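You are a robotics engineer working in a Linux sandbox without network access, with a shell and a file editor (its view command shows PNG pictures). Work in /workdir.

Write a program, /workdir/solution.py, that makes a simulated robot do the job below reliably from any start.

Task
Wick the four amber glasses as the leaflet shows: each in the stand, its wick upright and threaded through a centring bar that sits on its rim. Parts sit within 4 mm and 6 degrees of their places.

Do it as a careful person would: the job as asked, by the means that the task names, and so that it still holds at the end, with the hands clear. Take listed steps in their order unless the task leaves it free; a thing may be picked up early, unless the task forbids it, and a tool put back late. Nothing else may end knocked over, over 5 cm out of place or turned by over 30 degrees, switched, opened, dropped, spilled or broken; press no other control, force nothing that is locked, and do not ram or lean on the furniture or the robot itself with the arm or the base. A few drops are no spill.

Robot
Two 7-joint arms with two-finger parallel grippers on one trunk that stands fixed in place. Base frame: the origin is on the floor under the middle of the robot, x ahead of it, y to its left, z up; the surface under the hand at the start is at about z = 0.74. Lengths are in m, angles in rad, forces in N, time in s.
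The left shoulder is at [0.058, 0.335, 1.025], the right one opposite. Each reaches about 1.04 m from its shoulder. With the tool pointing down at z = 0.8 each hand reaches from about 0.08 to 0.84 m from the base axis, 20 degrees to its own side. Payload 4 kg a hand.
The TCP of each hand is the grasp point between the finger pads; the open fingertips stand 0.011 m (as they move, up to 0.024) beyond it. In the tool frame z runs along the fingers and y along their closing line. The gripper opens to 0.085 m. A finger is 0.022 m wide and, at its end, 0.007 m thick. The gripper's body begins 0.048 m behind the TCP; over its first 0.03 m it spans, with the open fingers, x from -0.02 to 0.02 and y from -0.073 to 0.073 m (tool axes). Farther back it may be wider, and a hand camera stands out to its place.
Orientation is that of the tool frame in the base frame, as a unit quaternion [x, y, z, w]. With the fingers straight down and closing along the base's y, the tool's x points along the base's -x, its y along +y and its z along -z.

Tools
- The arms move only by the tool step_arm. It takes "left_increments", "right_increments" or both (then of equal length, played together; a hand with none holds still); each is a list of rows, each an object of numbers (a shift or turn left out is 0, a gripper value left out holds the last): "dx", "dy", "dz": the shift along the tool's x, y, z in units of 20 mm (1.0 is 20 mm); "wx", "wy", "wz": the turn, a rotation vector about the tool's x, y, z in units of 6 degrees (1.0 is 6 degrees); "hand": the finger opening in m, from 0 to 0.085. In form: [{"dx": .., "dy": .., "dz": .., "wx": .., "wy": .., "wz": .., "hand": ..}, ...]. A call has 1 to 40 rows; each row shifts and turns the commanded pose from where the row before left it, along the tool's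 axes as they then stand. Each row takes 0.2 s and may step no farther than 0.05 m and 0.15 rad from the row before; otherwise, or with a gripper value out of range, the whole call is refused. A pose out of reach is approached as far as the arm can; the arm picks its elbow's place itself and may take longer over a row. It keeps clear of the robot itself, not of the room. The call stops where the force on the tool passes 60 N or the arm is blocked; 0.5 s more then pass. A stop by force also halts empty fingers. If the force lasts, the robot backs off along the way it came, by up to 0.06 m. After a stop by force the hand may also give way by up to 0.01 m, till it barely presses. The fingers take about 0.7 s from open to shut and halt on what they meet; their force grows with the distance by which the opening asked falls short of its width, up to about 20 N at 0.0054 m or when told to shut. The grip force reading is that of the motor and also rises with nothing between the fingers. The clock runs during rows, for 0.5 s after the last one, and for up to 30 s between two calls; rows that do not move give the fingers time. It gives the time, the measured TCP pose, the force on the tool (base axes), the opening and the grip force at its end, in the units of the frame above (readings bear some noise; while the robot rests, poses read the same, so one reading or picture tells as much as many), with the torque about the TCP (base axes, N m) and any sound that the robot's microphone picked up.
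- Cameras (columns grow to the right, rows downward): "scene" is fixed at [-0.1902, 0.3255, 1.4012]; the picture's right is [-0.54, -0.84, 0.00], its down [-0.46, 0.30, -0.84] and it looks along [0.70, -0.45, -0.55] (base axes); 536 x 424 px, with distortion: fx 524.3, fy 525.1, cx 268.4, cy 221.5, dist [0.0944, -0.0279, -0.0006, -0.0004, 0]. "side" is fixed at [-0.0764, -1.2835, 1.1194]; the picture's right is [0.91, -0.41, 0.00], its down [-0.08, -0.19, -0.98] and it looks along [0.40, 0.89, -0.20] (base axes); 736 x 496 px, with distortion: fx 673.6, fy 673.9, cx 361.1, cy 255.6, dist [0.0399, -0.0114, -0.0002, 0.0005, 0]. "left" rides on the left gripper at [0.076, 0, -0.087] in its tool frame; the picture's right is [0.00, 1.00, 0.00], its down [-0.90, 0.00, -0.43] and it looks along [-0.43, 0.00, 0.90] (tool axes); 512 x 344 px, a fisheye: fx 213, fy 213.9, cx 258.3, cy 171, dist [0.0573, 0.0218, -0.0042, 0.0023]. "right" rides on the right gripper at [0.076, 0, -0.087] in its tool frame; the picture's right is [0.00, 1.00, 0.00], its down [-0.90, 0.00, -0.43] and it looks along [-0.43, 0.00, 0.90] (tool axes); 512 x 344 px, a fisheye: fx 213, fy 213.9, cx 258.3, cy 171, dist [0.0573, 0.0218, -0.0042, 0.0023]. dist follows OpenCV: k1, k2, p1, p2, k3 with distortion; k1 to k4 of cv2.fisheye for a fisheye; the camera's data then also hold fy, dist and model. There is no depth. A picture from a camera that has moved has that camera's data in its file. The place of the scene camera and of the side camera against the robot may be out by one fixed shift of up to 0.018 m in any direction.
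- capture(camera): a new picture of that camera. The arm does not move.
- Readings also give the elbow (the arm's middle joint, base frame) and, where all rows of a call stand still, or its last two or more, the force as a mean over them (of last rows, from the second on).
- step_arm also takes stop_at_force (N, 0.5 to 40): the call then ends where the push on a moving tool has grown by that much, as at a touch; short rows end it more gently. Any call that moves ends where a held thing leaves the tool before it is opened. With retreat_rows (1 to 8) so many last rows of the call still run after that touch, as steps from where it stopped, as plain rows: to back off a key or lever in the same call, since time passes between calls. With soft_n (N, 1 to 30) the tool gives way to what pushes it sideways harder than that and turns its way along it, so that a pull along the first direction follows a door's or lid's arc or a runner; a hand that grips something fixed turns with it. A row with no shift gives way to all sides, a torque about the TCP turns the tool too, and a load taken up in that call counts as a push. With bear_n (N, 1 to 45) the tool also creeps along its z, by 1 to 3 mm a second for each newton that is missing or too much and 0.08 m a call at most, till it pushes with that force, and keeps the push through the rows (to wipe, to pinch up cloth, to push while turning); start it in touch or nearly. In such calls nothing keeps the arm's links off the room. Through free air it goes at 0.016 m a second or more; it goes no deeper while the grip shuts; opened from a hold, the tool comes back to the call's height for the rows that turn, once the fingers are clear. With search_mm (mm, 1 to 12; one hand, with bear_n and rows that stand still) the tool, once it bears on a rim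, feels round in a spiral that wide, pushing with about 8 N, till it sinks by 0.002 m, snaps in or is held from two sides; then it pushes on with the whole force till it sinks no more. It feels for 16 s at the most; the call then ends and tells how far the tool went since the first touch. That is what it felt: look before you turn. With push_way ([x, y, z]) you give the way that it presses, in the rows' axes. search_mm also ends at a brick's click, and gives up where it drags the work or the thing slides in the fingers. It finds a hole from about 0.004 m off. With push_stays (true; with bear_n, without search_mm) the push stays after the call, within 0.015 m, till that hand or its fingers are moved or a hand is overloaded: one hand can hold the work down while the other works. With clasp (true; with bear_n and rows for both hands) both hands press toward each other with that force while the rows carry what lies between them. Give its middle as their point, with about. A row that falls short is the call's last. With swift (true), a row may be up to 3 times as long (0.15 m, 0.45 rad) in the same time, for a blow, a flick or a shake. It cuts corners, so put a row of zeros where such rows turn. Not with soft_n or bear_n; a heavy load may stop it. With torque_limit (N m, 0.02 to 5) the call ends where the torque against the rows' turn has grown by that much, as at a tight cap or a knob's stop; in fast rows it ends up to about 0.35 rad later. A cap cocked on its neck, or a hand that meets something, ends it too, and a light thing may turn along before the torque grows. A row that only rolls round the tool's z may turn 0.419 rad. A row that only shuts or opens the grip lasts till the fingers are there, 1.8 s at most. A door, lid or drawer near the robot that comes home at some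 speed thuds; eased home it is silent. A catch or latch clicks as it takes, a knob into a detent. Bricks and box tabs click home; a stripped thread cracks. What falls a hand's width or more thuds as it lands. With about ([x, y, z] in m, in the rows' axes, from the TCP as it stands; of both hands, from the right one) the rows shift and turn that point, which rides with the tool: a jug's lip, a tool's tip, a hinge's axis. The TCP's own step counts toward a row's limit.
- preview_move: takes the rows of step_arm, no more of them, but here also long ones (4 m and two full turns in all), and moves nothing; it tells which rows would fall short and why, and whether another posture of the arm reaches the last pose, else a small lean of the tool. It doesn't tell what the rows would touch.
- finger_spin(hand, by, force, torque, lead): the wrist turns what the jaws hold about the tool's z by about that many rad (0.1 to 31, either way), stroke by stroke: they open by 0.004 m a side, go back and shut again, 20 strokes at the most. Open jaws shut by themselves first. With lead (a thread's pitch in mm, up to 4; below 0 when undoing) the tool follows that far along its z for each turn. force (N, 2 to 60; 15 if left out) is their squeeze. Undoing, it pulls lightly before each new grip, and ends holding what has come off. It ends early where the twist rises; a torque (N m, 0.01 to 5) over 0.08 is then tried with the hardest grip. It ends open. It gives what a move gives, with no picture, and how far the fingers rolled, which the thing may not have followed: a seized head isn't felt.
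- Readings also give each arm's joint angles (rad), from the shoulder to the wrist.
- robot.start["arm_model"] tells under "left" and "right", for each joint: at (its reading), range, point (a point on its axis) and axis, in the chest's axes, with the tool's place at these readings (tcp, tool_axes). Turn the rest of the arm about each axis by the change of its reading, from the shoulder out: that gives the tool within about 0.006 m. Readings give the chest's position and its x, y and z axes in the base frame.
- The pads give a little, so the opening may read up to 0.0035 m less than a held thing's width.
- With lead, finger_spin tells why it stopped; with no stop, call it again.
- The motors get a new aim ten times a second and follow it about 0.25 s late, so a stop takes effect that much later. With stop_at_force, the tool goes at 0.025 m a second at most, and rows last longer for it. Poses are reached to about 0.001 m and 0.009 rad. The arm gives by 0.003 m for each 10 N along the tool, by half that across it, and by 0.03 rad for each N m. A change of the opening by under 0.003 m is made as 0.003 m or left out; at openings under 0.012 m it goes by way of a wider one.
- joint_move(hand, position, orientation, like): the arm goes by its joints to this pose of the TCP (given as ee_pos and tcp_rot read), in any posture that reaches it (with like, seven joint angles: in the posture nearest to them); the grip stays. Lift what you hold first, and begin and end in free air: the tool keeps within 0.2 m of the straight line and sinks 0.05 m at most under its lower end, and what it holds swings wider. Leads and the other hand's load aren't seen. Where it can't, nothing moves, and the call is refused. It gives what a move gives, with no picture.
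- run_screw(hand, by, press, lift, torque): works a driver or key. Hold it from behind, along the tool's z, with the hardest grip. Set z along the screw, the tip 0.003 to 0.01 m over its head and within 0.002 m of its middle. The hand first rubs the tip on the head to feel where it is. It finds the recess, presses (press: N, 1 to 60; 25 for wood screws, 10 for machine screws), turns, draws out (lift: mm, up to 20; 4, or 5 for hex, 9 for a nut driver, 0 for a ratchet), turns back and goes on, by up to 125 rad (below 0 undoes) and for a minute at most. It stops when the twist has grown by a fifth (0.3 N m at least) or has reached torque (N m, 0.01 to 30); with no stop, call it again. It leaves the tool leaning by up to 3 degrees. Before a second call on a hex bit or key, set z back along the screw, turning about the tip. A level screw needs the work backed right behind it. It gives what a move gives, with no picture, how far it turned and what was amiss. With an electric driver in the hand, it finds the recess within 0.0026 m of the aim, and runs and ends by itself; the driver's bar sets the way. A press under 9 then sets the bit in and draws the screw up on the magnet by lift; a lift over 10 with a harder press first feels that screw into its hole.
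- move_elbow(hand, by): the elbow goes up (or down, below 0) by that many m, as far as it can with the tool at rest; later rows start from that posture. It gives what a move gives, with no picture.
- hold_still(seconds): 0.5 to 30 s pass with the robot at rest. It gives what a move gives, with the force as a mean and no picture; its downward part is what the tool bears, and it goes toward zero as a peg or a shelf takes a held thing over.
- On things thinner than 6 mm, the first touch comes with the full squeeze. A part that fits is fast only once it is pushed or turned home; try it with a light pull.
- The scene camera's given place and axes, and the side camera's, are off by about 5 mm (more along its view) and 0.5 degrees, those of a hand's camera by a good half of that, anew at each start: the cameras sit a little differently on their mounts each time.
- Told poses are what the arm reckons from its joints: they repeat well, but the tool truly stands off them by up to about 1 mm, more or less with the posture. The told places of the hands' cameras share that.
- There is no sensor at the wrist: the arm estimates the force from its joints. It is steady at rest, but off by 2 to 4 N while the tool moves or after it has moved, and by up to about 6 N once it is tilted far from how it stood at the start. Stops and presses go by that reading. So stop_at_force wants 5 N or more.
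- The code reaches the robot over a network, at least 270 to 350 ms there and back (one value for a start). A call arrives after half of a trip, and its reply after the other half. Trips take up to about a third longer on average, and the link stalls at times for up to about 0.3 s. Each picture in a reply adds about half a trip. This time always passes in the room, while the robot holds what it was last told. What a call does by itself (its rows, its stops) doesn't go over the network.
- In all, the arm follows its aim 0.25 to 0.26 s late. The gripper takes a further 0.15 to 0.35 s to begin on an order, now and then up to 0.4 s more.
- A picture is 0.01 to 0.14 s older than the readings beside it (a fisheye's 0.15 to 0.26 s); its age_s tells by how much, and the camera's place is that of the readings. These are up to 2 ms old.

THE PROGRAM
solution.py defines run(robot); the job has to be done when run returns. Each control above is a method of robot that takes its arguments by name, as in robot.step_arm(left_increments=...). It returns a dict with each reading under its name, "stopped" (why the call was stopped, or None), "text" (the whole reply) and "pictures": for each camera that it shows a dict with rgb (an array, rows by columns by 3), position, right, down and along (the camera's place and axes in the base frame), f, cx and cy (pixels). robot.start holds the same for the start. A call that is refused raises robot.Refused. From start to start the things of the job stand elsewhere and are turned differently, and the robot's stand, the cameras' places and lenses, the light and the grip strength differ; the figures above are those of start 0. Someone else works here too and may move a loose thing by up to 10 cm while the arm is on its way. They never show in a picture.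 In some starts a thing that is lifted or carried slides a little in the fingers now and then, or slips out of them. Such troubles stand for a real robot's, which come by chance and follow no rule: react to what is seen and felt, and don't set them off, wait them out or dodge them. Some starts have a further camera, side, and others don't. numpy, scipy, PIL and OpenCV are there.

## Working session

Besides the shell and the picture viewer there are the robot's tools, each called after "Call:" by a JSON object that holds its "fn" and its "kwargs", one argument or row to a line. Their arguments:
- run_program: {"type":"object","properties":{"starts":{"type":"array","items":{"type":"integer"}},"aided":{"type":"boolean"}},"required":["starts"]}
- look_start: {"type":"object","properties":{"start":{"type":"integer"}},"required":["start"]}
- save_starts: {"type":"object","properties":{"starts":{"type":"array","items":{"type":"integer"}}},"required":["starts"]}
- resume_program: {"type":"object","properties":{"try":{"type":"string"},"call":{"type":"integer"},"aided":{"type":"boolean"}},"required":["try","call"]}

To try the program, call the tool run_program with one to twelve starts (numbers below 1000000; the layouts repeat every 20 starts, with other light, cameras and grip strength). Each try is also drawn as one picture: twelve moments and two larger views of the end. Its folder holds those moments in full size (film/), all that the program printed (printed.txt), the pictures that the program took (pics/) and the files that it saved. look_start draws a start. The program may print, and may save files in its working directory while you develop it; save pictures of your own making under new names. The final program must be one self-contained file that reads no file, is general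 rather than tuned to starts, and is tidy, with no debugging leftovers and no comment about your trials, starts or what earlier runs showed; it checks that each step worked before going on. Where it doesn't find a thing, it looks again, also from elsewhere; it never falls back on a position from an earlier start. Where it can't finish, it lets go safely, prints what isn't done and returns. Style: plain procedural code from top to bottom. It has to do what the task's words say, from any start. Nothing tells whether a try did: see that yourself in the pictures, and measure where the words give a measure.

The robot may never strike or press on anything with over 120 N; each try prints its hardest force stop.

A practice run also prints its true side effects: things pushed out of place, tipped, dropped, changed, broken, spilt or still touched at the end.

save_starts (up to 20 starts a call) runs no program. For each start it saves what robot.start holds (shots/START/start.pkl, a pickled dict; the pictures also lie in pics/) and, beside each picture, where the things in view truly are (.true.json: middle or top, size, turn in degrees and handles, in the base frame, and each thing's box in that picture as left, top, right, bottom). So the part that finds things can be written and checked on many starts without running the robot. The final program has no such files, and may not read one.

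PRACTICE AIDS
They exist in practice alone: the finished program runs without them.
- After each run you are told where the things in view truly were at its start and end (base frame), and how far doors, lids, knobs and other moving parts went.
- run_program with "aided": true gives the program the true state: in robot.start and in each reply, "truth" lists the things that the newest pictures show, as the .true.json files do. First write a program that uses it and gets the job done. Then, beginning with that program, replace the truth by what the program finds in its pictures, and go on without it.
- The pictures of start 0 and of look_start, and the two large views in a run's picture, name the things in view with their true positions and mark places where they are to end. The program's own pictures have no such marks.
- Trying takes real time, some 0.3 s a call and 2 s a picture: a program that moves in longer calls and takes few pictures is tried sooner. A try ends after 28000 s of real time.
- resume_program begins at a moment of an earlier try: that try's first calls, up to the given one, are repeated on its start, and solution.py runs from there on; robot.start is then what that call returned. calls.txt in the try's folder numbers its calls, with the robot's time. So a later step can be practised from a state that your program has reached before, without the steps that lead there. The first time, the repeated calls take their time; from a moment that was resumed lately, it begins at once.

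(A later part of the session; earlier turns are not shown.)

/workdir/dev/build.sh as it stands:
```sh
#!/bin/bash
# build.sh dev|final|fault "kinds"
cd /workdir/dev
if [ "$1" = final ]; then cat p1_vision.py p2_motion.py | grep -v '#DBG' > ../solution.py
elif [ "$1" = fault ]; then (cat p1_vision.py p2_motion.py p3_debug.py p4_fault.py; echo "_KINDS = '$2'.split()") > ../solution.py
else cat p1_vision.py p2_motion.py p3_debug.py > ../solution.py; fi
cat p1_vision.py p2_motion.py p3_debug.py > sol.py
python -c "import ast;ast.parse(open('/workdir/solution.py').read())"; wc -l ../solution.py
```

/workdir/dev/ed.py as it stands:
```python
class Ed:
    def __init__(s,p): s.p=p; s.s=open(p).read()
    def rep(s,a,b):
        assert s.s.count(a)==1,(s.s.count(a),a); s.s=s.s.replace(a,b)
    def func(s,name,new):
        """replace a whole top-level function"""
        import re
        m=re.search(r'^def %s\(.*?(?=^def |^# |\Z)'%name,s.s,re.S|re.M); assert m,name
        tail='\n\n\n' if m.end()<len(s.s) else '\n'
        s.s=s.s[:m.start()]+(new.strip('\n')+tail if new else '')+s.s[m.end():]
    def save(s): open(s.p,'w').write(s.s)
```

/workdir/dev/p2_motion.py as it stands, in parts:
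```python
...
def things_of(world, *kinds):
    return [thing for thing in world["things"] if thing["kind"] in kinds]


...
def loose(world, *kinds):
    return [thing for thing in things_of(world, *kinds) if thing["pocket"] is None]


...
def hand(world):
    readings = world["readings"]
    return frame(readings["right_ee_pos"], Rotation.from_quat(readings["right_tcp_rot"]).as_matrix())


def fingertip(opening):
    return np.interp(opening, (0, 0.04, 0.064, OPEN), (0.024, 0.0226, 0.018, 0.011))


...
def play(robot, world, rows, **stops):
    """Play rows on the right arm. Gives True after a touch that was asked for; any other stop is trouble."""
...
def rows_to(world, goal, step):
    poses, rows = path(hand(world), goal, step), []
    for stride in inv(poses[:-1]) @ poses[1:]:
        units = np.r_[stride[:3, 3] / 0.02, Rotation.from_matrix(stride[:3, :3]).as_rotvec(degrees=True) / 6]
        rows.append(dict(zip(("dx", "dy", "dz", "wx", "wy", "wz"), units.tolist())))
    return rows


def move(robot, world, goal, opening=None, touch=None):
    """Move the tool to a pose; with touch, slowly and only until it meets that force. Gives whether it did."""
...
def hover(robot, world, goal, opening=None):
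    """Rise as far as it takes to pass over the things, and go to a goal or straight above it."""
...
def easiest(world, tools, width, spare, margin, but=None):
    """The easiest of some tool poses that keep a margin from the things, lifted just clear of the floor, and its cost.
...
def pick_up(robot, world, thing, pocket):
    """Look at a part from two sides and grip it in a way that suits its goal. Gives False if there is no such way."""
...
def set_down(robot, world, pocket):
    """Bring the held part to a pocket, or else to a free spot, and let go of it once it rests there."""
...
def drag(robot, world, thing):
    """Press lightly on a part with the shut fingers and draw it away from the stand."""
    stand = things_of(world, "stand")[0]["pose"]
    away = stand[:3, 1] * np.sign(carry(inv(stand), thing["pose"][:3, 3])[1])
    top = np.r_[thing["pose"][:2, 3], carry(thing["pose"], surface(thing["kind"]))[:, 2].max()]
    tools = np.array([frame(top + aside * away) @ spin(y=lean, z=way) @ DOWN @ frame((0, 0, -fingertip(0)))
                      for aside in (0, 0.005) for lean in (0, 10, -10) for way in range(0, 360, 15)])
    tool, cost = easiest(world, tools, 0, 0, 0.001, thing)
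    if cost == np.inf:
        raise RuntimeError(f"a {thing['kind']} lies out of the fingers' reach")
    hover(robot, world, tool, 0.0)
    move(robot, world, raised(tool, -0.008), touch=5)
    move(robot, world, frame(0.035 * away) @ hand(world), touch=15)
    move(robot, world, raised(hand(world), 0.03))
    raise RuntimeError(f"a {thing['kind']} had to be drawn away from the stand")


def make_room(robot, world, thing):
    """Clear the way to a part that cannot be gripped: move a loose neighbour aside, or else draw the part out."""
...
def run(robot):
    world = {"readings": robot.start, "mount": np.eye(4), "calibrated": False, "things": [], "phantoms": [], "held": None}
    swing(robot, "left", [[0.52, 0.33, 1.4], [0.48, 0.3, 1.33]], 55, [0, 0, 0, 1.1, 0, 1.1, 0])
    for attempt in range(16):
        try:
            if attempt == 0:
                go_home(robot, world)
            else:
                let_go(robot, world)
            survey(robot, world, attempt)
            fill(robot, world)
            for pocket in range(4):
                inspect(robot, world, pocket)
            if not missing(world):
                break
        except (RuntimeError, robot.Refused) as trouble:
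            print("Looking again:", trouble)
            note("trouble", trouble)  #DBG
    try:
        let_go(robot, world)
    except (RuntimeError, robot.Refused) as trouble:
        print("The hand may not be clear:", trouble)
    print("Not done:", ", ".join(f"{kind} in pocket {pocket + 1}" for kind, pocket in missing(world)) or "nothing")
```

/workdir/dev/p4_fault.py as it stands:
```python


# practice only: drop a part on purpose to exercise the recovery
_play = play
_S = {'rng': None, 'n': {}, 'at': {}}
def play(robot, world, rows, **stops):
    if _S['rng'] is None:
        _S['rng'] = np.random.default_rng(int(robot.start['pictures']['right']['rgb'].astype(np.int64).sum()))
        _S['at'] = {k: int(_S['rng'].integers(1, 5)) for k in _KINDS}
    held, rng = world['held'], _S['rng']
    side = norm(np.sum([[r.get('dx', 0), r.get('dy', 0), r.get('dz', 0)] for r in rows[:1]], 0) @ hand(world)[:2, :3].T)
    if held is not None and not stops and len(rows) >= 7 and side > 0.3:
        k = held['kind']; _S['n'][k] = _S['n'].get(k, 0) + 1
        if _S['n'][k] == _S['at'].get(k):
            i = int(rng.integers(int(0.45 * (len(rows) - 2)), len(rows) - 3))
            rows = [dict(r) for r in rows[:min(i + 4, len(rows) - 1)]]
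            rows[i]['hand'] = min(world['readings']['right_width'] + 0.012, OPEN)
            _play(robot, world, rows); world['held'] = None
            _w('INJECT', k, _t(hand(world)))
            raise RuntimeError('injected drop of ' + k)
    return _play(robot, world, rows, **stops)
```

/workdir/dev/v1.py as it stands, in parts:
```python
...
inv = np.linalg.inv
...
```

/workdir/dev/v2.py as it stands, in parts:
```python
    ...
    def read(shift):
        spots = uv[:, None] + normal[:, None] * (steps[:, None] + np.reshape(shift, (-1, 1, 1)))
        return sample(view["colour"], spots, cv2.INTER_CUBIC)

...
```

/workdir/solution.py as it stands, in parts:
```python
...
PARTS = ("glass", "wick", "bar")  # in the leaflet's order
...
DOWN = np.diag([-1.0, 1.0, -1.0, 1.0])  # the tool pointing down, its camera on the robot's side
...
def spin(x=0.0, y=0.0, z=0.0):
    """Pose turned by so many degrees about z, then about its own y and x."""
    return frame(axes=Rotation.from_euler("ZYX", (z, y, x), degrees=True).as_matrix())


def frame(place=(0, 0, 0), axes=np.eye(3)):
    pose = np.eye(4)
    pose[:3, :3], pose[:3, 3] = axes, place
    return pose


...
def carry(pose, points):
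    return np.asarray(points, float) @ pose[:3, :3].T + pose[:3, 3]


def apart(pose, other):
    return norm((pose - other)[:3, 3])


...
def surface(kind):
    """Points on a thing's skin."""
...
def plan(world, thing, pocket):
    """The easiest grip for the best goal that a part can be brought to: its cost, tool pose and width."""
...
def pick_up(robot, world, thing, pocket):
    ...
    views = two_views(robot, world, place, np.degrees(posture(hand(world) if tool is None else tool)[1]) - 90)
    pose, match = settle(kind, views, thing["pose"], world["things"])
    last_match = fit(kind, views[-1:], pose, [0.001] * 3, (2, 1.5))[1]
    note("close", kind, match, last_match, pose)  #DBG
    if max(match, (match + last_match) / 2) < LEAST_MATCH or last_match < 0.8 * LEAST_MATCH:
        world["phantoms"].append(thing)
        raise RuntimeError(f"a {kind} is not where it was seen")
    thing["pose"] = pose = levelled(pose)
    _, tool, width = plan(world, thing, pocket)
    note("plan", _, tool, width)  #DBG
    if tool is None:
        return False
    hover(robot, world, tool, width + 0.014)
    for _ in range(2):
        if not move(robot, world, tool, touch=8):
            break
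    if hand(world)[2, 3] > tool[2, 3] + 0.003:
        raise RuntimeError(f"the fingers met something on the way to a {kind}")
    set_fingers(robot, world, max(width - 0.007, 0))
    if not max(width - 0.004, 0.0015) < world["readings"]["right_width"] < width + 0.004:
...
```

View /workdir/runs/020_start167/film.png

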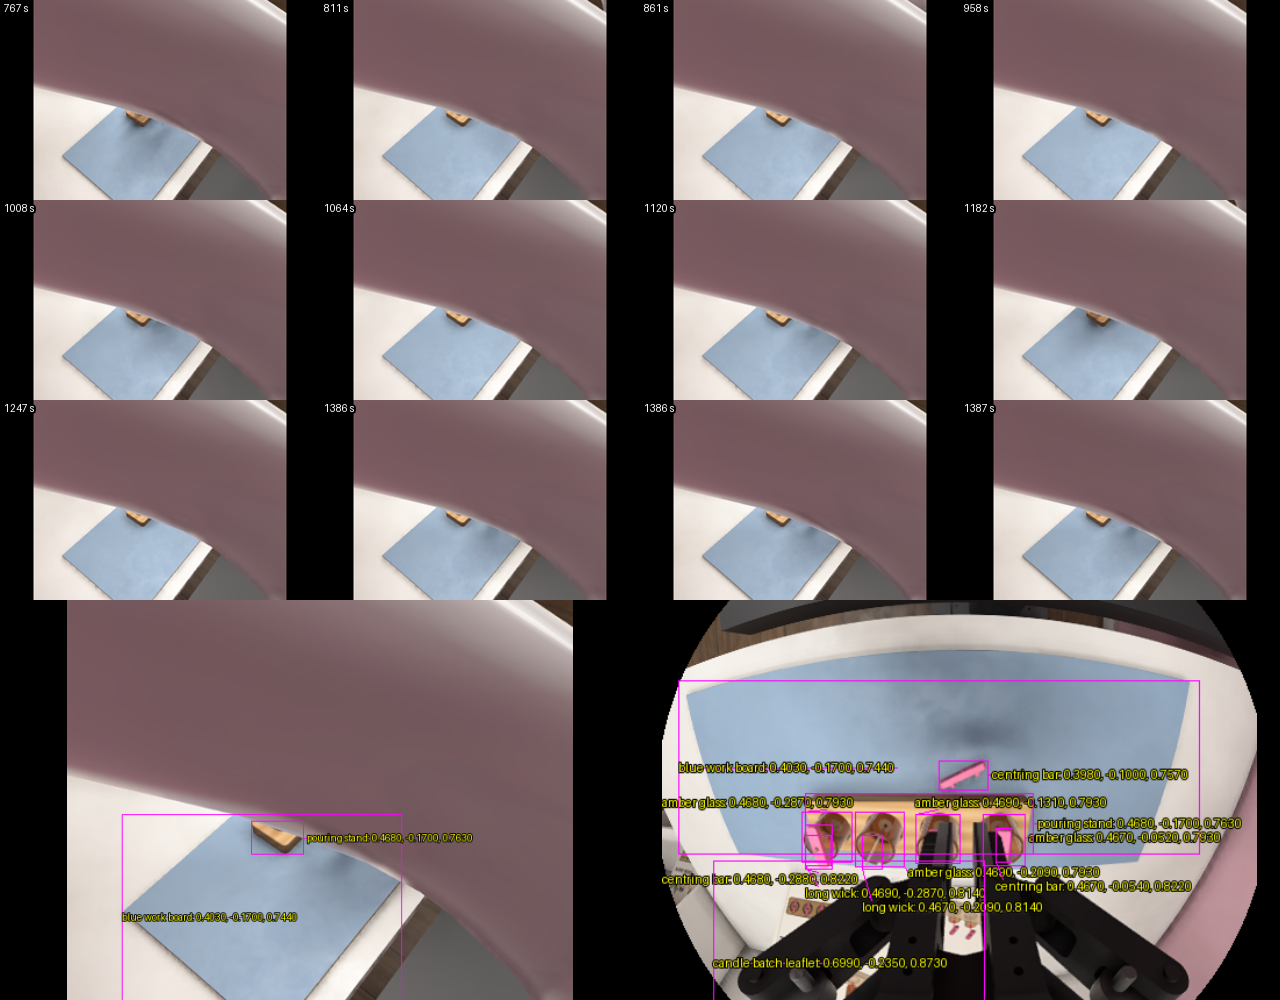

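```bash
cd /workdir/dev; python - <<'E'
from ed import Ed
e = Ed('p2_motion.py')
e.rep("""    move(robot, world, frame(0.035 * away) @ hand(world), touch=15)
""", """    play(robot, world, [{"dx": 0.0}] * 5 + rows_to(world, frame(0.035 * away) @ hand(world), 0.003), bear_n=6)
""")
e.save()
E
./build.sh dev; sed -i 's/for attempt in range(16):/for attempt in range(1, 4):/' ../solution.py; grep -n "" ../runs/020_start167/calls.txt | sed -n '1,3p;395,403p' | cut -c1-160; wc -l ../runs/020_start167/calls.txt
```

```text
1235 ../solution.py
1:1 8.5 s joint_move
2:2 16.0 s joint_move
3:3 18.7 s step_arm
395:395 1000.5 s capture
396:396 1007.7 s step_arm
397:397 1008.1 s capture
398:398 1012.2 s step_arm
399:399 1012.6 s capture
400:400 1018.3 s step_arm
401:401 1023.0 s step_arm
402:402 1025.7 s step_arm
403:403 1027.5 s step_arm
561 ../runs/020_start167/calls.txt
```

Call:
{"fn": "resume_program", "kwargs": {
  "try": "020_start167",
  "call": 399,
  "aided": true
}}

```text
start 167: the program ran to its end; ended at 1279 s after 107 calls; force stops 0; side effects: none; picture: runs/022_start167/film.png
truly, at the start (base frame, m): amber glass middle [0.374, 0.109, 0.777], turned -110.0 degrees; long wick middle [0.503, -0.385, 0.792], turned -90.0 degrees; centring bar middle [0.262, -0.347, 0.756], turned -39.0 degrees; amber glass middle [0.575, 0.142, 0.774], turned 81.0 degrees; long wick middle [0.503, -0.46, 0.792], turned -90.0 degrees; centring bar middle [0.246, -0.165, 0.756], turned -72.0 degrees; amber glass middle [0.487, 0.177, 0.777], turned 15.0 degrees; long wick middle [0.433, -0.385, 0.792], turned -90.0 degrees; centring bar middle [0.367, -0.451, 0.756], turned -145.0 degrees; amber glass middle [0.343, -0.087, 0.777], turned -15.0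 degrees; long wick middle [0.433, -0.46, 0.792], turned -90.0 degrees; centring bar middle [0.367, -0.538, 0.756], turned 37.0 degrees; pouring stand middle [0.468, -0.17, 0.763], turned -90.0 degrees; blue work board middle [0.403, -0.17, 0.744], turned -90.0 degrees; candle batch leaflet middle [0.699, -0.235, 0.873], turned -91.0 degrees
truly, at the end (base frame, m): amber glass middle [0.469, -0.209, 0.793], turned -110.0 degrees; long wick middle [0.469, -0.131, 0.814], turned -90.0 degrees; centring bar middle [0.468, -0.288, 0.822], turned 0.0 degrees; amber glass middle [0.467, -0.052, 0.793], turned 20.0 degrees; long wick middle [0.469, -0.287, 0.814], turned -80.0 degrees; centring bar middle [0.468, -0.209, 0.822], turned -180.0 degrees; amber glass middle [0.469, -0.131, 0.793], turned -5.0 degrees; long wick middle [0.467, -0.053, 0.814], turned -90.0 degrees; centring bar middle [0.467, -0.054, 0.822], turned 0.0 degrees; amber glass middle [0.468, -0.287, 0.793], turned -21.0 degrees; long wick middle [0.467, -0.209, 0.814], turned -90.0 degrees; centring bar middle [0.469, -0.131, 0.822], turned -179.0 degrees; pouring stand middle [0.468, -0.17, 0.763], turned -90.0 degrees; blue work board middle [0.403, -0.17, 0.744], turned -90.0 degrees; candle batch leaflet middle [0.699, -0.235, 0.873], turned -91.0 degrees
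Not done: nothing
VERDICT GOOD glass 0.3/0 1.0/0 1.0/0 1.4/0 | wick 1.0/0 1.0/0 1.0/1 1.0/2 | bar 1.0/0 0.2/0 1.0/1 1.4/0
```

```bash
cd /workdir; grep "FILL\|CLOSE\|PLAN\|TROUBLE\|DOWN" runs/022_start167/dev_log.txt | cut -c1-200
```

```text
FILL bar 1 bar (0.3971 -0.1002 0.7560 t89 h118) cpu 15
  CLOSE bar 0.47 0.44 (0.3969 -0.0999 0.7556 t90 h116)
  PLAN 38.72 (0.3946 -0.1010 0.7752 yaw26 lean0) 0.064
  DOWN [-0.5  0.8 -1.4] (0.3238 -0.0091 0.7556 t90 h-80)
FILL bar 1 bar (0.3238 -0.0091 0.7556 t90 h-80) cpu 19
  CLOSE bar 0.59 0.50 (0.3240 -0.0096 0.7567 t90 h-79)
  PLAN 13.68 (0.3157 -0.0112 0.7705 yaw11 lean25) 0.064
  DOWN [ 0.  -0.  -0.6] (0.4643 -0.4700 0.7574 t0 h160)
FILL bar 1 bar (0.4643 -0.4700 0.7574 t0 h160) cpu 23
  CLOSE bar 0.73 0.79 (0.4636 -0.4705 0.7567 t1 h160)
  PLAN 0.70 (0.4636 -0.4705 0.7787 yaw-200 lean0) 0.016
  DOWN [-1.   0.1  1.9] (0.4679 -0.2092 0.8236 t0 h-180)
```

```bash
cd /workdir/dev; ./build.sh dev; python - <<'E'
s = open('../solution.py').read()
s = s.replace("for attempt in range(16):", "for attempt in range(1, 3):")
s = s.replace("    _, tool, width = plan(world, thing, pocket)\n", "    _, tool, width = plan(world, thing, pocket)\n    if not world.get('forced'):\n        world['forced'] = True; return False\n")
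open('../solution.py', 'w').write(s)
E
grep -n forced ../solution.py
```

```text
1235 ../solution.py
972:    if not world.get('forced'):
973:        world['forced'] = True; return False
```

Call:
{"fn": "resume_program", "kwargs": {
  "try": "020_start167",
  "call": 399,
  "aided": true
}}

```text
start 167: the program ran to its end; ended at 1214 s after 91 calls; force stops 0; side effects: none; picture: runs/023_start167/film.png
truly, at the start (base frame, m): amber glass middle [0.374, 0.109, 0.777], turned -110.0 degrees; long wick middle [0.503, -0.385, 0.792], turned -90.0 degrees; centring bar middle [0.262, -0.347, 0.756], turned -39.0 degrees; amber glass middle [0.575, 0.142, 0.774], turned 81.0 degrees; long wick middle [0.503, -0.46, 0.792], turned -90.0 degrees; centring bar middle [0.246, -0.165, 0.756], turned -72.0 degrees; amber glass middle [0.487, 0.177, 0.777], turned 15.0 degrees; long wick middle [0.433, -0.385, 0.792], turned -90.0 degrees; centring bar middle [0.367, -0.451, 0.756], turned -145.0 degrees; amber glass middle [0.343, -0.087, 0.777], turned -15.0 degrees; long wick middle [0.433, -0.46, 0.792], turned -90.0 degrees; centring bar middle [0.367, -0.538, 0.756], turned 37.0 degrees; pouring stand middle [0.468, -0.17, 0.763], turned -90.0 degrees; blue work board middle [0.403, -0.17, 0.744], turned -90.0 degrees; candle batch leaflet middle [0.699, -0.235, 0.873], turned -91.0 degrees
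truly, at the end (base frame, m): amber glass middle [0.469, -0.209, 0.793], turned -110.0 degrees; long wick middle [0.469, -0.131, 0.814], turned -90.0 degrees; centring bar middle [0.468, -0.288, 0.822], turned 0.0 degrees; amber glass middle [0.467, -0.052, 0.793], turned 20.0 degrees; long wick middle [0.469, -0.287, 0.814], turned -80.0 degrees; centring bar middle [0.398, -0.098, 0.757], turned -63.0 degrees; amber glass middle [0.469, -0.131, 0.793], turned -5.0 degrees; long wick middle [0.467, -0.053, 0.814], turned -90.0 degrees; centring bar middle [0.467, -0.054, 0.822], turned 0.0 degrees; amber glass middle [0.468, -0.287, 0.793], turned -21.0 degrees; long wick middle [0.467, -0.209, 0.814], turned -90.0 degrees; centring bar middle [0.469, -0.131, 0.822], turned -179.0 degrees; blue work board middle [0.403, -0.17, 0.744], turned -90.0 degrees; pouring stand middle [0.468, -0.17, 0.763], turned -90.0 degrees; candle batch leaflet middle [0.699, -0.235, 0.873], turned -91.0 degrees
Looking again: a bar had to be drawn away from the stand
Looking again: a bar had to be drawn away from the stand
Not done: bar in pocket 2
VERDICT BAD glass 0.3/0 1.0/0 1.0/0 1.4/0 | wick 1.0/0 1.0/0 1.0/1 1.0/2 | bar 1.0/0 78.0/1 1.0/1 1.4/0
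```

```bash
cd /workdir; grep "FILL\|CLOSE\|PLAN\|TROUBLE\|DOWN" runs/023_start167/dev_log.txt | cut -c1-200; grep -B6 TROUBLE runs/023_start167/dev_log.txt | cut -c1-260
```

```text
FILL bar 1 bar (0.3969 -0.0999 0.7561 t89 h119) cpu 13
  CLOSE bar 0.49 0.39 (0.3973 -0.1002 0.7568 t88 h115)
TROUBLE a bar had to be drawn away from the stand
FILL bar 1 bar (0.3982 -0.0990 0.7578 t89 h117) cpu 26
  CLOSE bar 0.50 0.49 (0.3981 -0.0982 0.7571 t90 h117)
  PLAN inf None None
TROUBLE a bar had to be drawn away from the stand
      settle bar 0.64/0.49/t88 0.62/0.47/t89 0.57/0.42/t90
  CLOSE bar 0.49 0.39 (0.3973 -0.1002 0.7568 t88 h115)
   m46 6 (0.3920 -0.0999 0.7919 yaw-180 lean10) err [-1.1  0.3  0.8] w 0.0 F [0.4, -0.3, 0.2] q [ 0.8  0.6  0.1  2.1  0.2  0.3 -0.9] t1113 
   m47 3 (0.3929 -0.1002 0.7898 yaw-180 lean10) err [-0.2 -0.   6.7] w 0.0 F [-0.5, 0.7, 2.0] q [ 0.8  0.6  0.1  2.1  0.2  0.3 -0.9] t1114 {'stopped': 'stopped in row 3 (right hand): the force on the tool changed by as much as was asked; the commanded pose now
   m48 17 (0.3594 -0.1001 0.7789 yaw-180 lean10) err  w 0.0 F [-0.7, 0.5, 1.2] q [ 0.9  0.6  0.1  2.2  0.2  0.2 -0.9] t1118 
   m49 4 (0.3593 -0.1003 0.8095 yaw-180 lean10) err [-0.1 -0.2  0.6] w 0.0 F [0.2, 0.9, -1.3] q [ 0.8  0.5  0.1  2.2  0.2  0.3 -0.9] t1120 
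TROUBLE a bar had to be drawn away from the stand
--
  CLOSE bar 0.50 0.49 (0.3981 -0.0982 0.7571 t90 h117)
  PLAN inf None None
   m84 9 (0.3904 -0.1015 0.8528 yaw-135 lean10) err [ 0.3 -0.3  0.1] w 0.0 F [1.9, 0.6, 0.4] q [ 0.8  0.4  0.3  2.1 -0.4  0.5  0.6] t1198 
   m85 19 (0.3900 -0.1024 0.7889 yaw-135 lean10) err [-0.1 -1.2  8.2] w 0.0 F [0.9, 1.7, 2.0] q [ 0.7  0.6  0.2  2.2 -0.5  0.3  0.7] t1203 {'stopped': 'stopped in row 19 (right hand): the force on the tool changed by as much as was asked; the commanded pose no
   m86 17 (0.3574 -0.1008 0.7746 yaw-135 lean10) err  w 0.0 F [0.5, 1.1, 1.1] q [ 0.7  0.6  0.1  2.3 -0.6  0.2  0.7] t1207 
   m87 4 (0.3574 -0.1008 0.8056 yaw-135 lean10) err [0. 0. 1.] w 0.0 F [0.2, 1.4, -0.6] q [ 0.8  0.5  0.2  2.3 -0.5  0.3  0.7] t1209 
TROUBLE a bar had to be drawn away from the stand
```

```bash
cd /workdir/dev; cat ed.py; python - <<'E'
from ed import Ed
e = Ed('p2_motion.py')
e.func('drag', '''def sweep(robot, world, thing):
    """Push a part away from the stand with the shut fingers, or else along it towards its nearer end."""
    stand = things_of(world, "stand")[0]["pose"]
    along, away = (stand[:3, :2] * np.sign(carry(inv(stand), thing["pose"][:3, 3])[:2])).T
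    skin = carry(thing["pose"], surface(thing["kind"]))
    spots = np.array(sorted(skin[::2], key=lambda spot: norm((spot - thing["pose"][:3, 3])[:2])))
    spots[:, 2] = skin[:, 2].min()
    for way in (away, (away + along) / 2 ** 0.5, (away - along) / 2 ** 0.5, along, -along):
        for spot in spots:
            tools = np.array([frame(spot - 0.018 * way) @ spin(y=lean, z=yaw) @ DOWN @ frame((0, 0, -fingertip(0)))
                              for lean in (0, 15, -15) for yaw in range(0, 360, 30)])
            tool, cost = easiest(world, tools, 0, 0, 0.002)
            if cost < np.inf:
                hover(robot, world, tool, 0.0)
                move(robot, world, tool, touch=6)
                move(robot, world, frame(0.04 * way) @ hand(world), touch=10)
                return
''')
e.func('make_room', '''def make_room(robot, world, thing):
    """Clear the way to a part that cannot be gripped: move a loose neighbour aside, or else push the part out."""
    near = [other for other in loose(world, *PARTS) if other is not thing and apart(other["pose"], thing["pose"]) < 0.1]
    for other in sorted(near, key=lambda other: apart(other["pose"], thing["pose"])):
        if pick_up(robot, world, other, None):
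            set_down(robot, world, None)
            return
    sweep(robot, world, thing)
    raise RuntimeError(f"a {thing['kind']} lay out of the fingers' reach")
''')
e.save()
E
grep -n "def sweep" -A32 p2_motion.py | head -50; ./build.sh dev; python - <<'E'
s = open('../solution.py').read()
s = s.replace("for attempt in range(16):", "for attempt in range(1, 4):")
s = s.replace("    _, tool, width = plan(world, thing, pocket)\n", "    _, tool, width = plan(world, thing, pocket)\n    if not world.get('forced'):\n        world['forced'] = True; return False\n")
open('../solution.py', 'w').write(s)
E
```

```text
class Ed:
    def __init__(s,p): s.p=p; s.s=open(p).read()
    def rep(s,a,b):
        assert s.s.count(a)==1,(s.s.count(a),a); s.s=s.s.replace(a,b)
    def func(s,name,new):
        """replace a whole top-level function"""
        import re
        m=re.search(r'^def %s\(.*?(?=^def |^# |\Z)'%name,s.s,re.S|re.M); assert m,name
        tail='\n\n\n' if m.end()<len(s.s) else '\n'
        s.s=s.s[:m.start()]+(new.strip('\n')+tail if new else '')+s.s[m.end():]
    def save(s): open(s.p,'w').write(s.s)
604:def sweep(robot, world, thing):
605-    """Push a part away from the stand with the shut fingers, or else along it towards its nearer end."""
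606-    stand = things_of(world, "stand")[0]["pose"]
607-    along, away = (stand[:3, :2] * np.sign(carry(inv(stand), thing["pose"][:3, 3])[:2])).T
608-    skin = carry(thing["pose"], surface(thing["kind"]))
609-    spots = np.array(sorted(skin[::2], key=lambda spot: norm((spot - thing["pose"][:3, 3])[:2])))
610-    spots[:, 2] = skin[:, 2].min()
611-    for way in (away, (away + along) / 2 ** 0.5, (away - along) / 2 ** 0.5, along, -along):
612-        for spot in spots:
613-            tools = np.array([frame(spot - 0.018 * way) @ spin(y=lean, z=yaw) @ DOWN @ frame((0, 0, -fingertip(0)))
614-                              for lean in (0, 15, -15) for yaw in range(0, 360, 30)])
615-            tool, cost = easiest(world, tools, 0, 0, 0.002)
616-            if cost < np.inf:
617-                hover(robot, world, tool, 0.0)
618-                move(robot, world, tool, touch=6)
619-                move(robot, world, frame(0.04 * way) @ hand(world), touch=10)
620-                return
621-
622-
623-def make_room(robot, world, thing):
624-    """Clear the way to a part that cannot be gripped: move a loose neighbour aside, or else push the part out."""
625-    near = [other for other in loose(world, *PARTS) if other is not thing and apart(other["pose"], thing["pose"]) < 0.1]
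626-    for other in sorted(near, key=lambda other: apart(other["pose"], thing["pose"])):
627-        if pick_up(robot, world, other, None):
628-            set_down(robot, world, None)
629-            return
630-    sweep(robot, world, thing)
631-    raise RuntimeError(f"a {thing['kind']} lay out of the fingers' reach")
632-
633-
634-def fill(robot, world):
635-    """Fill the places in the leaflet's order, looking after each part whether it sits right."""
636-    jobs = []
1238 ../solution.py
```

Call:
{"fn": "resume_program", "kwargs": {
  "try": "020_start167",
  "call": 399,
  "aided": true
}}

```text
start 167: the program ran to its end; ended at 1328 s after 130 calls; force stops 0; side effects: none; picture: runs/024_start167/film.png
truly, at the start (base frame, m): amber glass middle [0.374, 0.109, 0.777], turned -110.0 degrees; long wick middle [0.503, -0.385, 0.792], turned -90.0 degrees; centring bar middle [0.262, -0.347, 0.756], turned -39.0 degrees; amber glass middle [0.575, 0.142, 0.774], turned 81.0 degrees; long wick middle [0.503, -0.46, 0.792], turned -90.0 degrees; centring bar middle [0.246, -0.165, 0.756], turned -72.0 degrees; amber glass middle [0.487, 0.177, 0.777], turned 15.0 degrees; long wick middle [0.433, -0.385, 0.792], turned -90.0 degrees; centring bar middle [0.367, -0.451, 0.756], turned -145.0 degrees; amber glass middle [0.343, -0.087, 0.777], turned -15.0 degrees; long wick middle [0.433, -0.46, 0.792], turned -90.0 degrees; centring bar middle [0.367, -0.538, 0.756], turned 37.0 degrees; pouring stand middle [0.468, -0.17, 0.763], turned -90.0 degrees; blue work board middle [0.403, -0.17, 0.744], turned -90.0 degrees; candle batch leaflet middle [0.699, -0.235, 0.873], turned -91.0 degrees
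truly, at the end (base frame, m): amber glass middle [0.469, -0.209, 0.793], turned -110.0 degrees; long wick middle [0.469, -0.131, 0.814], turned -90.0 degrees; centring bar middle [0.468, -0.288, 0.822], turned 0.0 degrees; amber glass middle [0.467, -0.052, 0.793], turned 20.0 degrees; long wick middle [0.469, -0.287, 0.814], turned -80.0 degrees; centring bar middle [0.47, -0.21, 0.822], turned -180.0 degrees; amber glass middle [0.469, -0.131, 0.793], turned -5.0 degrees; long wick middle [0.467, -0.053, 0.814], turned -90.0 degrees; centring bar middle [0.467, -0.054, 0.822], turned 0.0 degrees; amber glass middle [0.468, -0.287, 0.793], turned -21.0 degrees; long wick middle [0.468, -0.21, 0.814], turned -90.0 degrees; centring bar middle [0.469, -0.131, 0.822], turned -179.0 degrees; pouring stand middle [0.468, -0.17, 0.763], turned -90.0 degrees; blue work board middle [0.403, -0.17, 0.744], turned -90.0 degrees; candle batch leaflet middle [0.699, -0.235, 0.873], turned -91.0 degrees
Looking again: a bar lay out of the fingers' reach
Not done: nothing
VERDICT GOOD glass 0.3/0 1.0/0 1.0/0 1.4/0 | wick 1.0/0 1.0/2 1.0/1 1.0/2 | bar 1.0/0 2.2/0 1.0/1 1.4/0
```

```bash
cd /workdir; grep "FILL\|CLOSE\|PLAN\|TROUBLE\|DOWN" runs/024_start167/dev_log.txt | cut -c1-200; grep -B6 TROUBLE runs/024_start167/dev_log.txt | cut -c1-260
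```

```text
FILL bar 1 bar (0.3970 -0.1000 0.7563 t89 h119) cpu 16
  CLOSE bar 0.44 0.42 (0.3975 -0.0991 0.7570 t90 h117)
TROUBLE a bar lay out of the fingers' reach
FILL bar 1 bar (0.3909 -0.1044 0.7585 t89 h149) cpu 35
  CLOSE bar 0.49 0.57 (0.3908 -0.1044 0.7558 t90 h149)
  PLAN 21.84 (0.3838 -0.1031 0.7755 yaw-211 lean20) 0.009
  DOWN [ 1.2 -0.8 -1.2] (0.4644 -0.4102 0.7558 t90 h140)
FILL bar 1 bar (0.4644 -0.4102 0.7558 t90 h140) cpu 40
  CLOSE bar 0.62 0.55 (0.4647 -0.4102 0.7563 t91 h140)
  PLAN 3.70 (0.4557 -0.4209 0.7688 yaw-130 lean55) 0.064
  DOWN [0.2 0.1 0.5] (0.4690 -0.2090 0.8224 t0 h180)
      pic 45
      settle bar 0.59/0.44/t90 0.58/0.43/t90 0.58/0.43/t90
  CLOSE bar 0.44 0.42 (0.3975 -0.0991 0.7570 t90 h117)
   m46 5 (0.4075 -0.0677 0.8056 yaw-0 lean0) err [ 0.5 -0.3  0.1] w 0.0 F [-0.3, 0.3, 0.8] q [ 0.1  0.8 -0.8  1.9  0.8  0.8  1.8] t1118 
   m47 9 (0.4073 -0.0673 0.7739 yaw0 lean0) err [0.3 0.1 0.4] w 0.0 F [0.4, 1.1, 0.8] q [ 0.1  0.9 -0.8  1.9  0.9  0.8  1.7] t1120 
   m48 11 (0.3672 -0.0674 0.7737 yaw0 lean0) err [-0.1  0.  -0.2] w 0.0 F [2.3, 1.2, -0.6] q [ 0.2  0.8 -0.8  2.   0.9  0.7  1.6] t1124 
TROUBLE a bar lay out of the fingers' reach
```

```bash
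cd /workdir/dev; ./build.sh dev; cp p1_vision.py p1_v25.py; cp p2_motion.py p2_v25.py
```

```text
1238 ../solution.py
```

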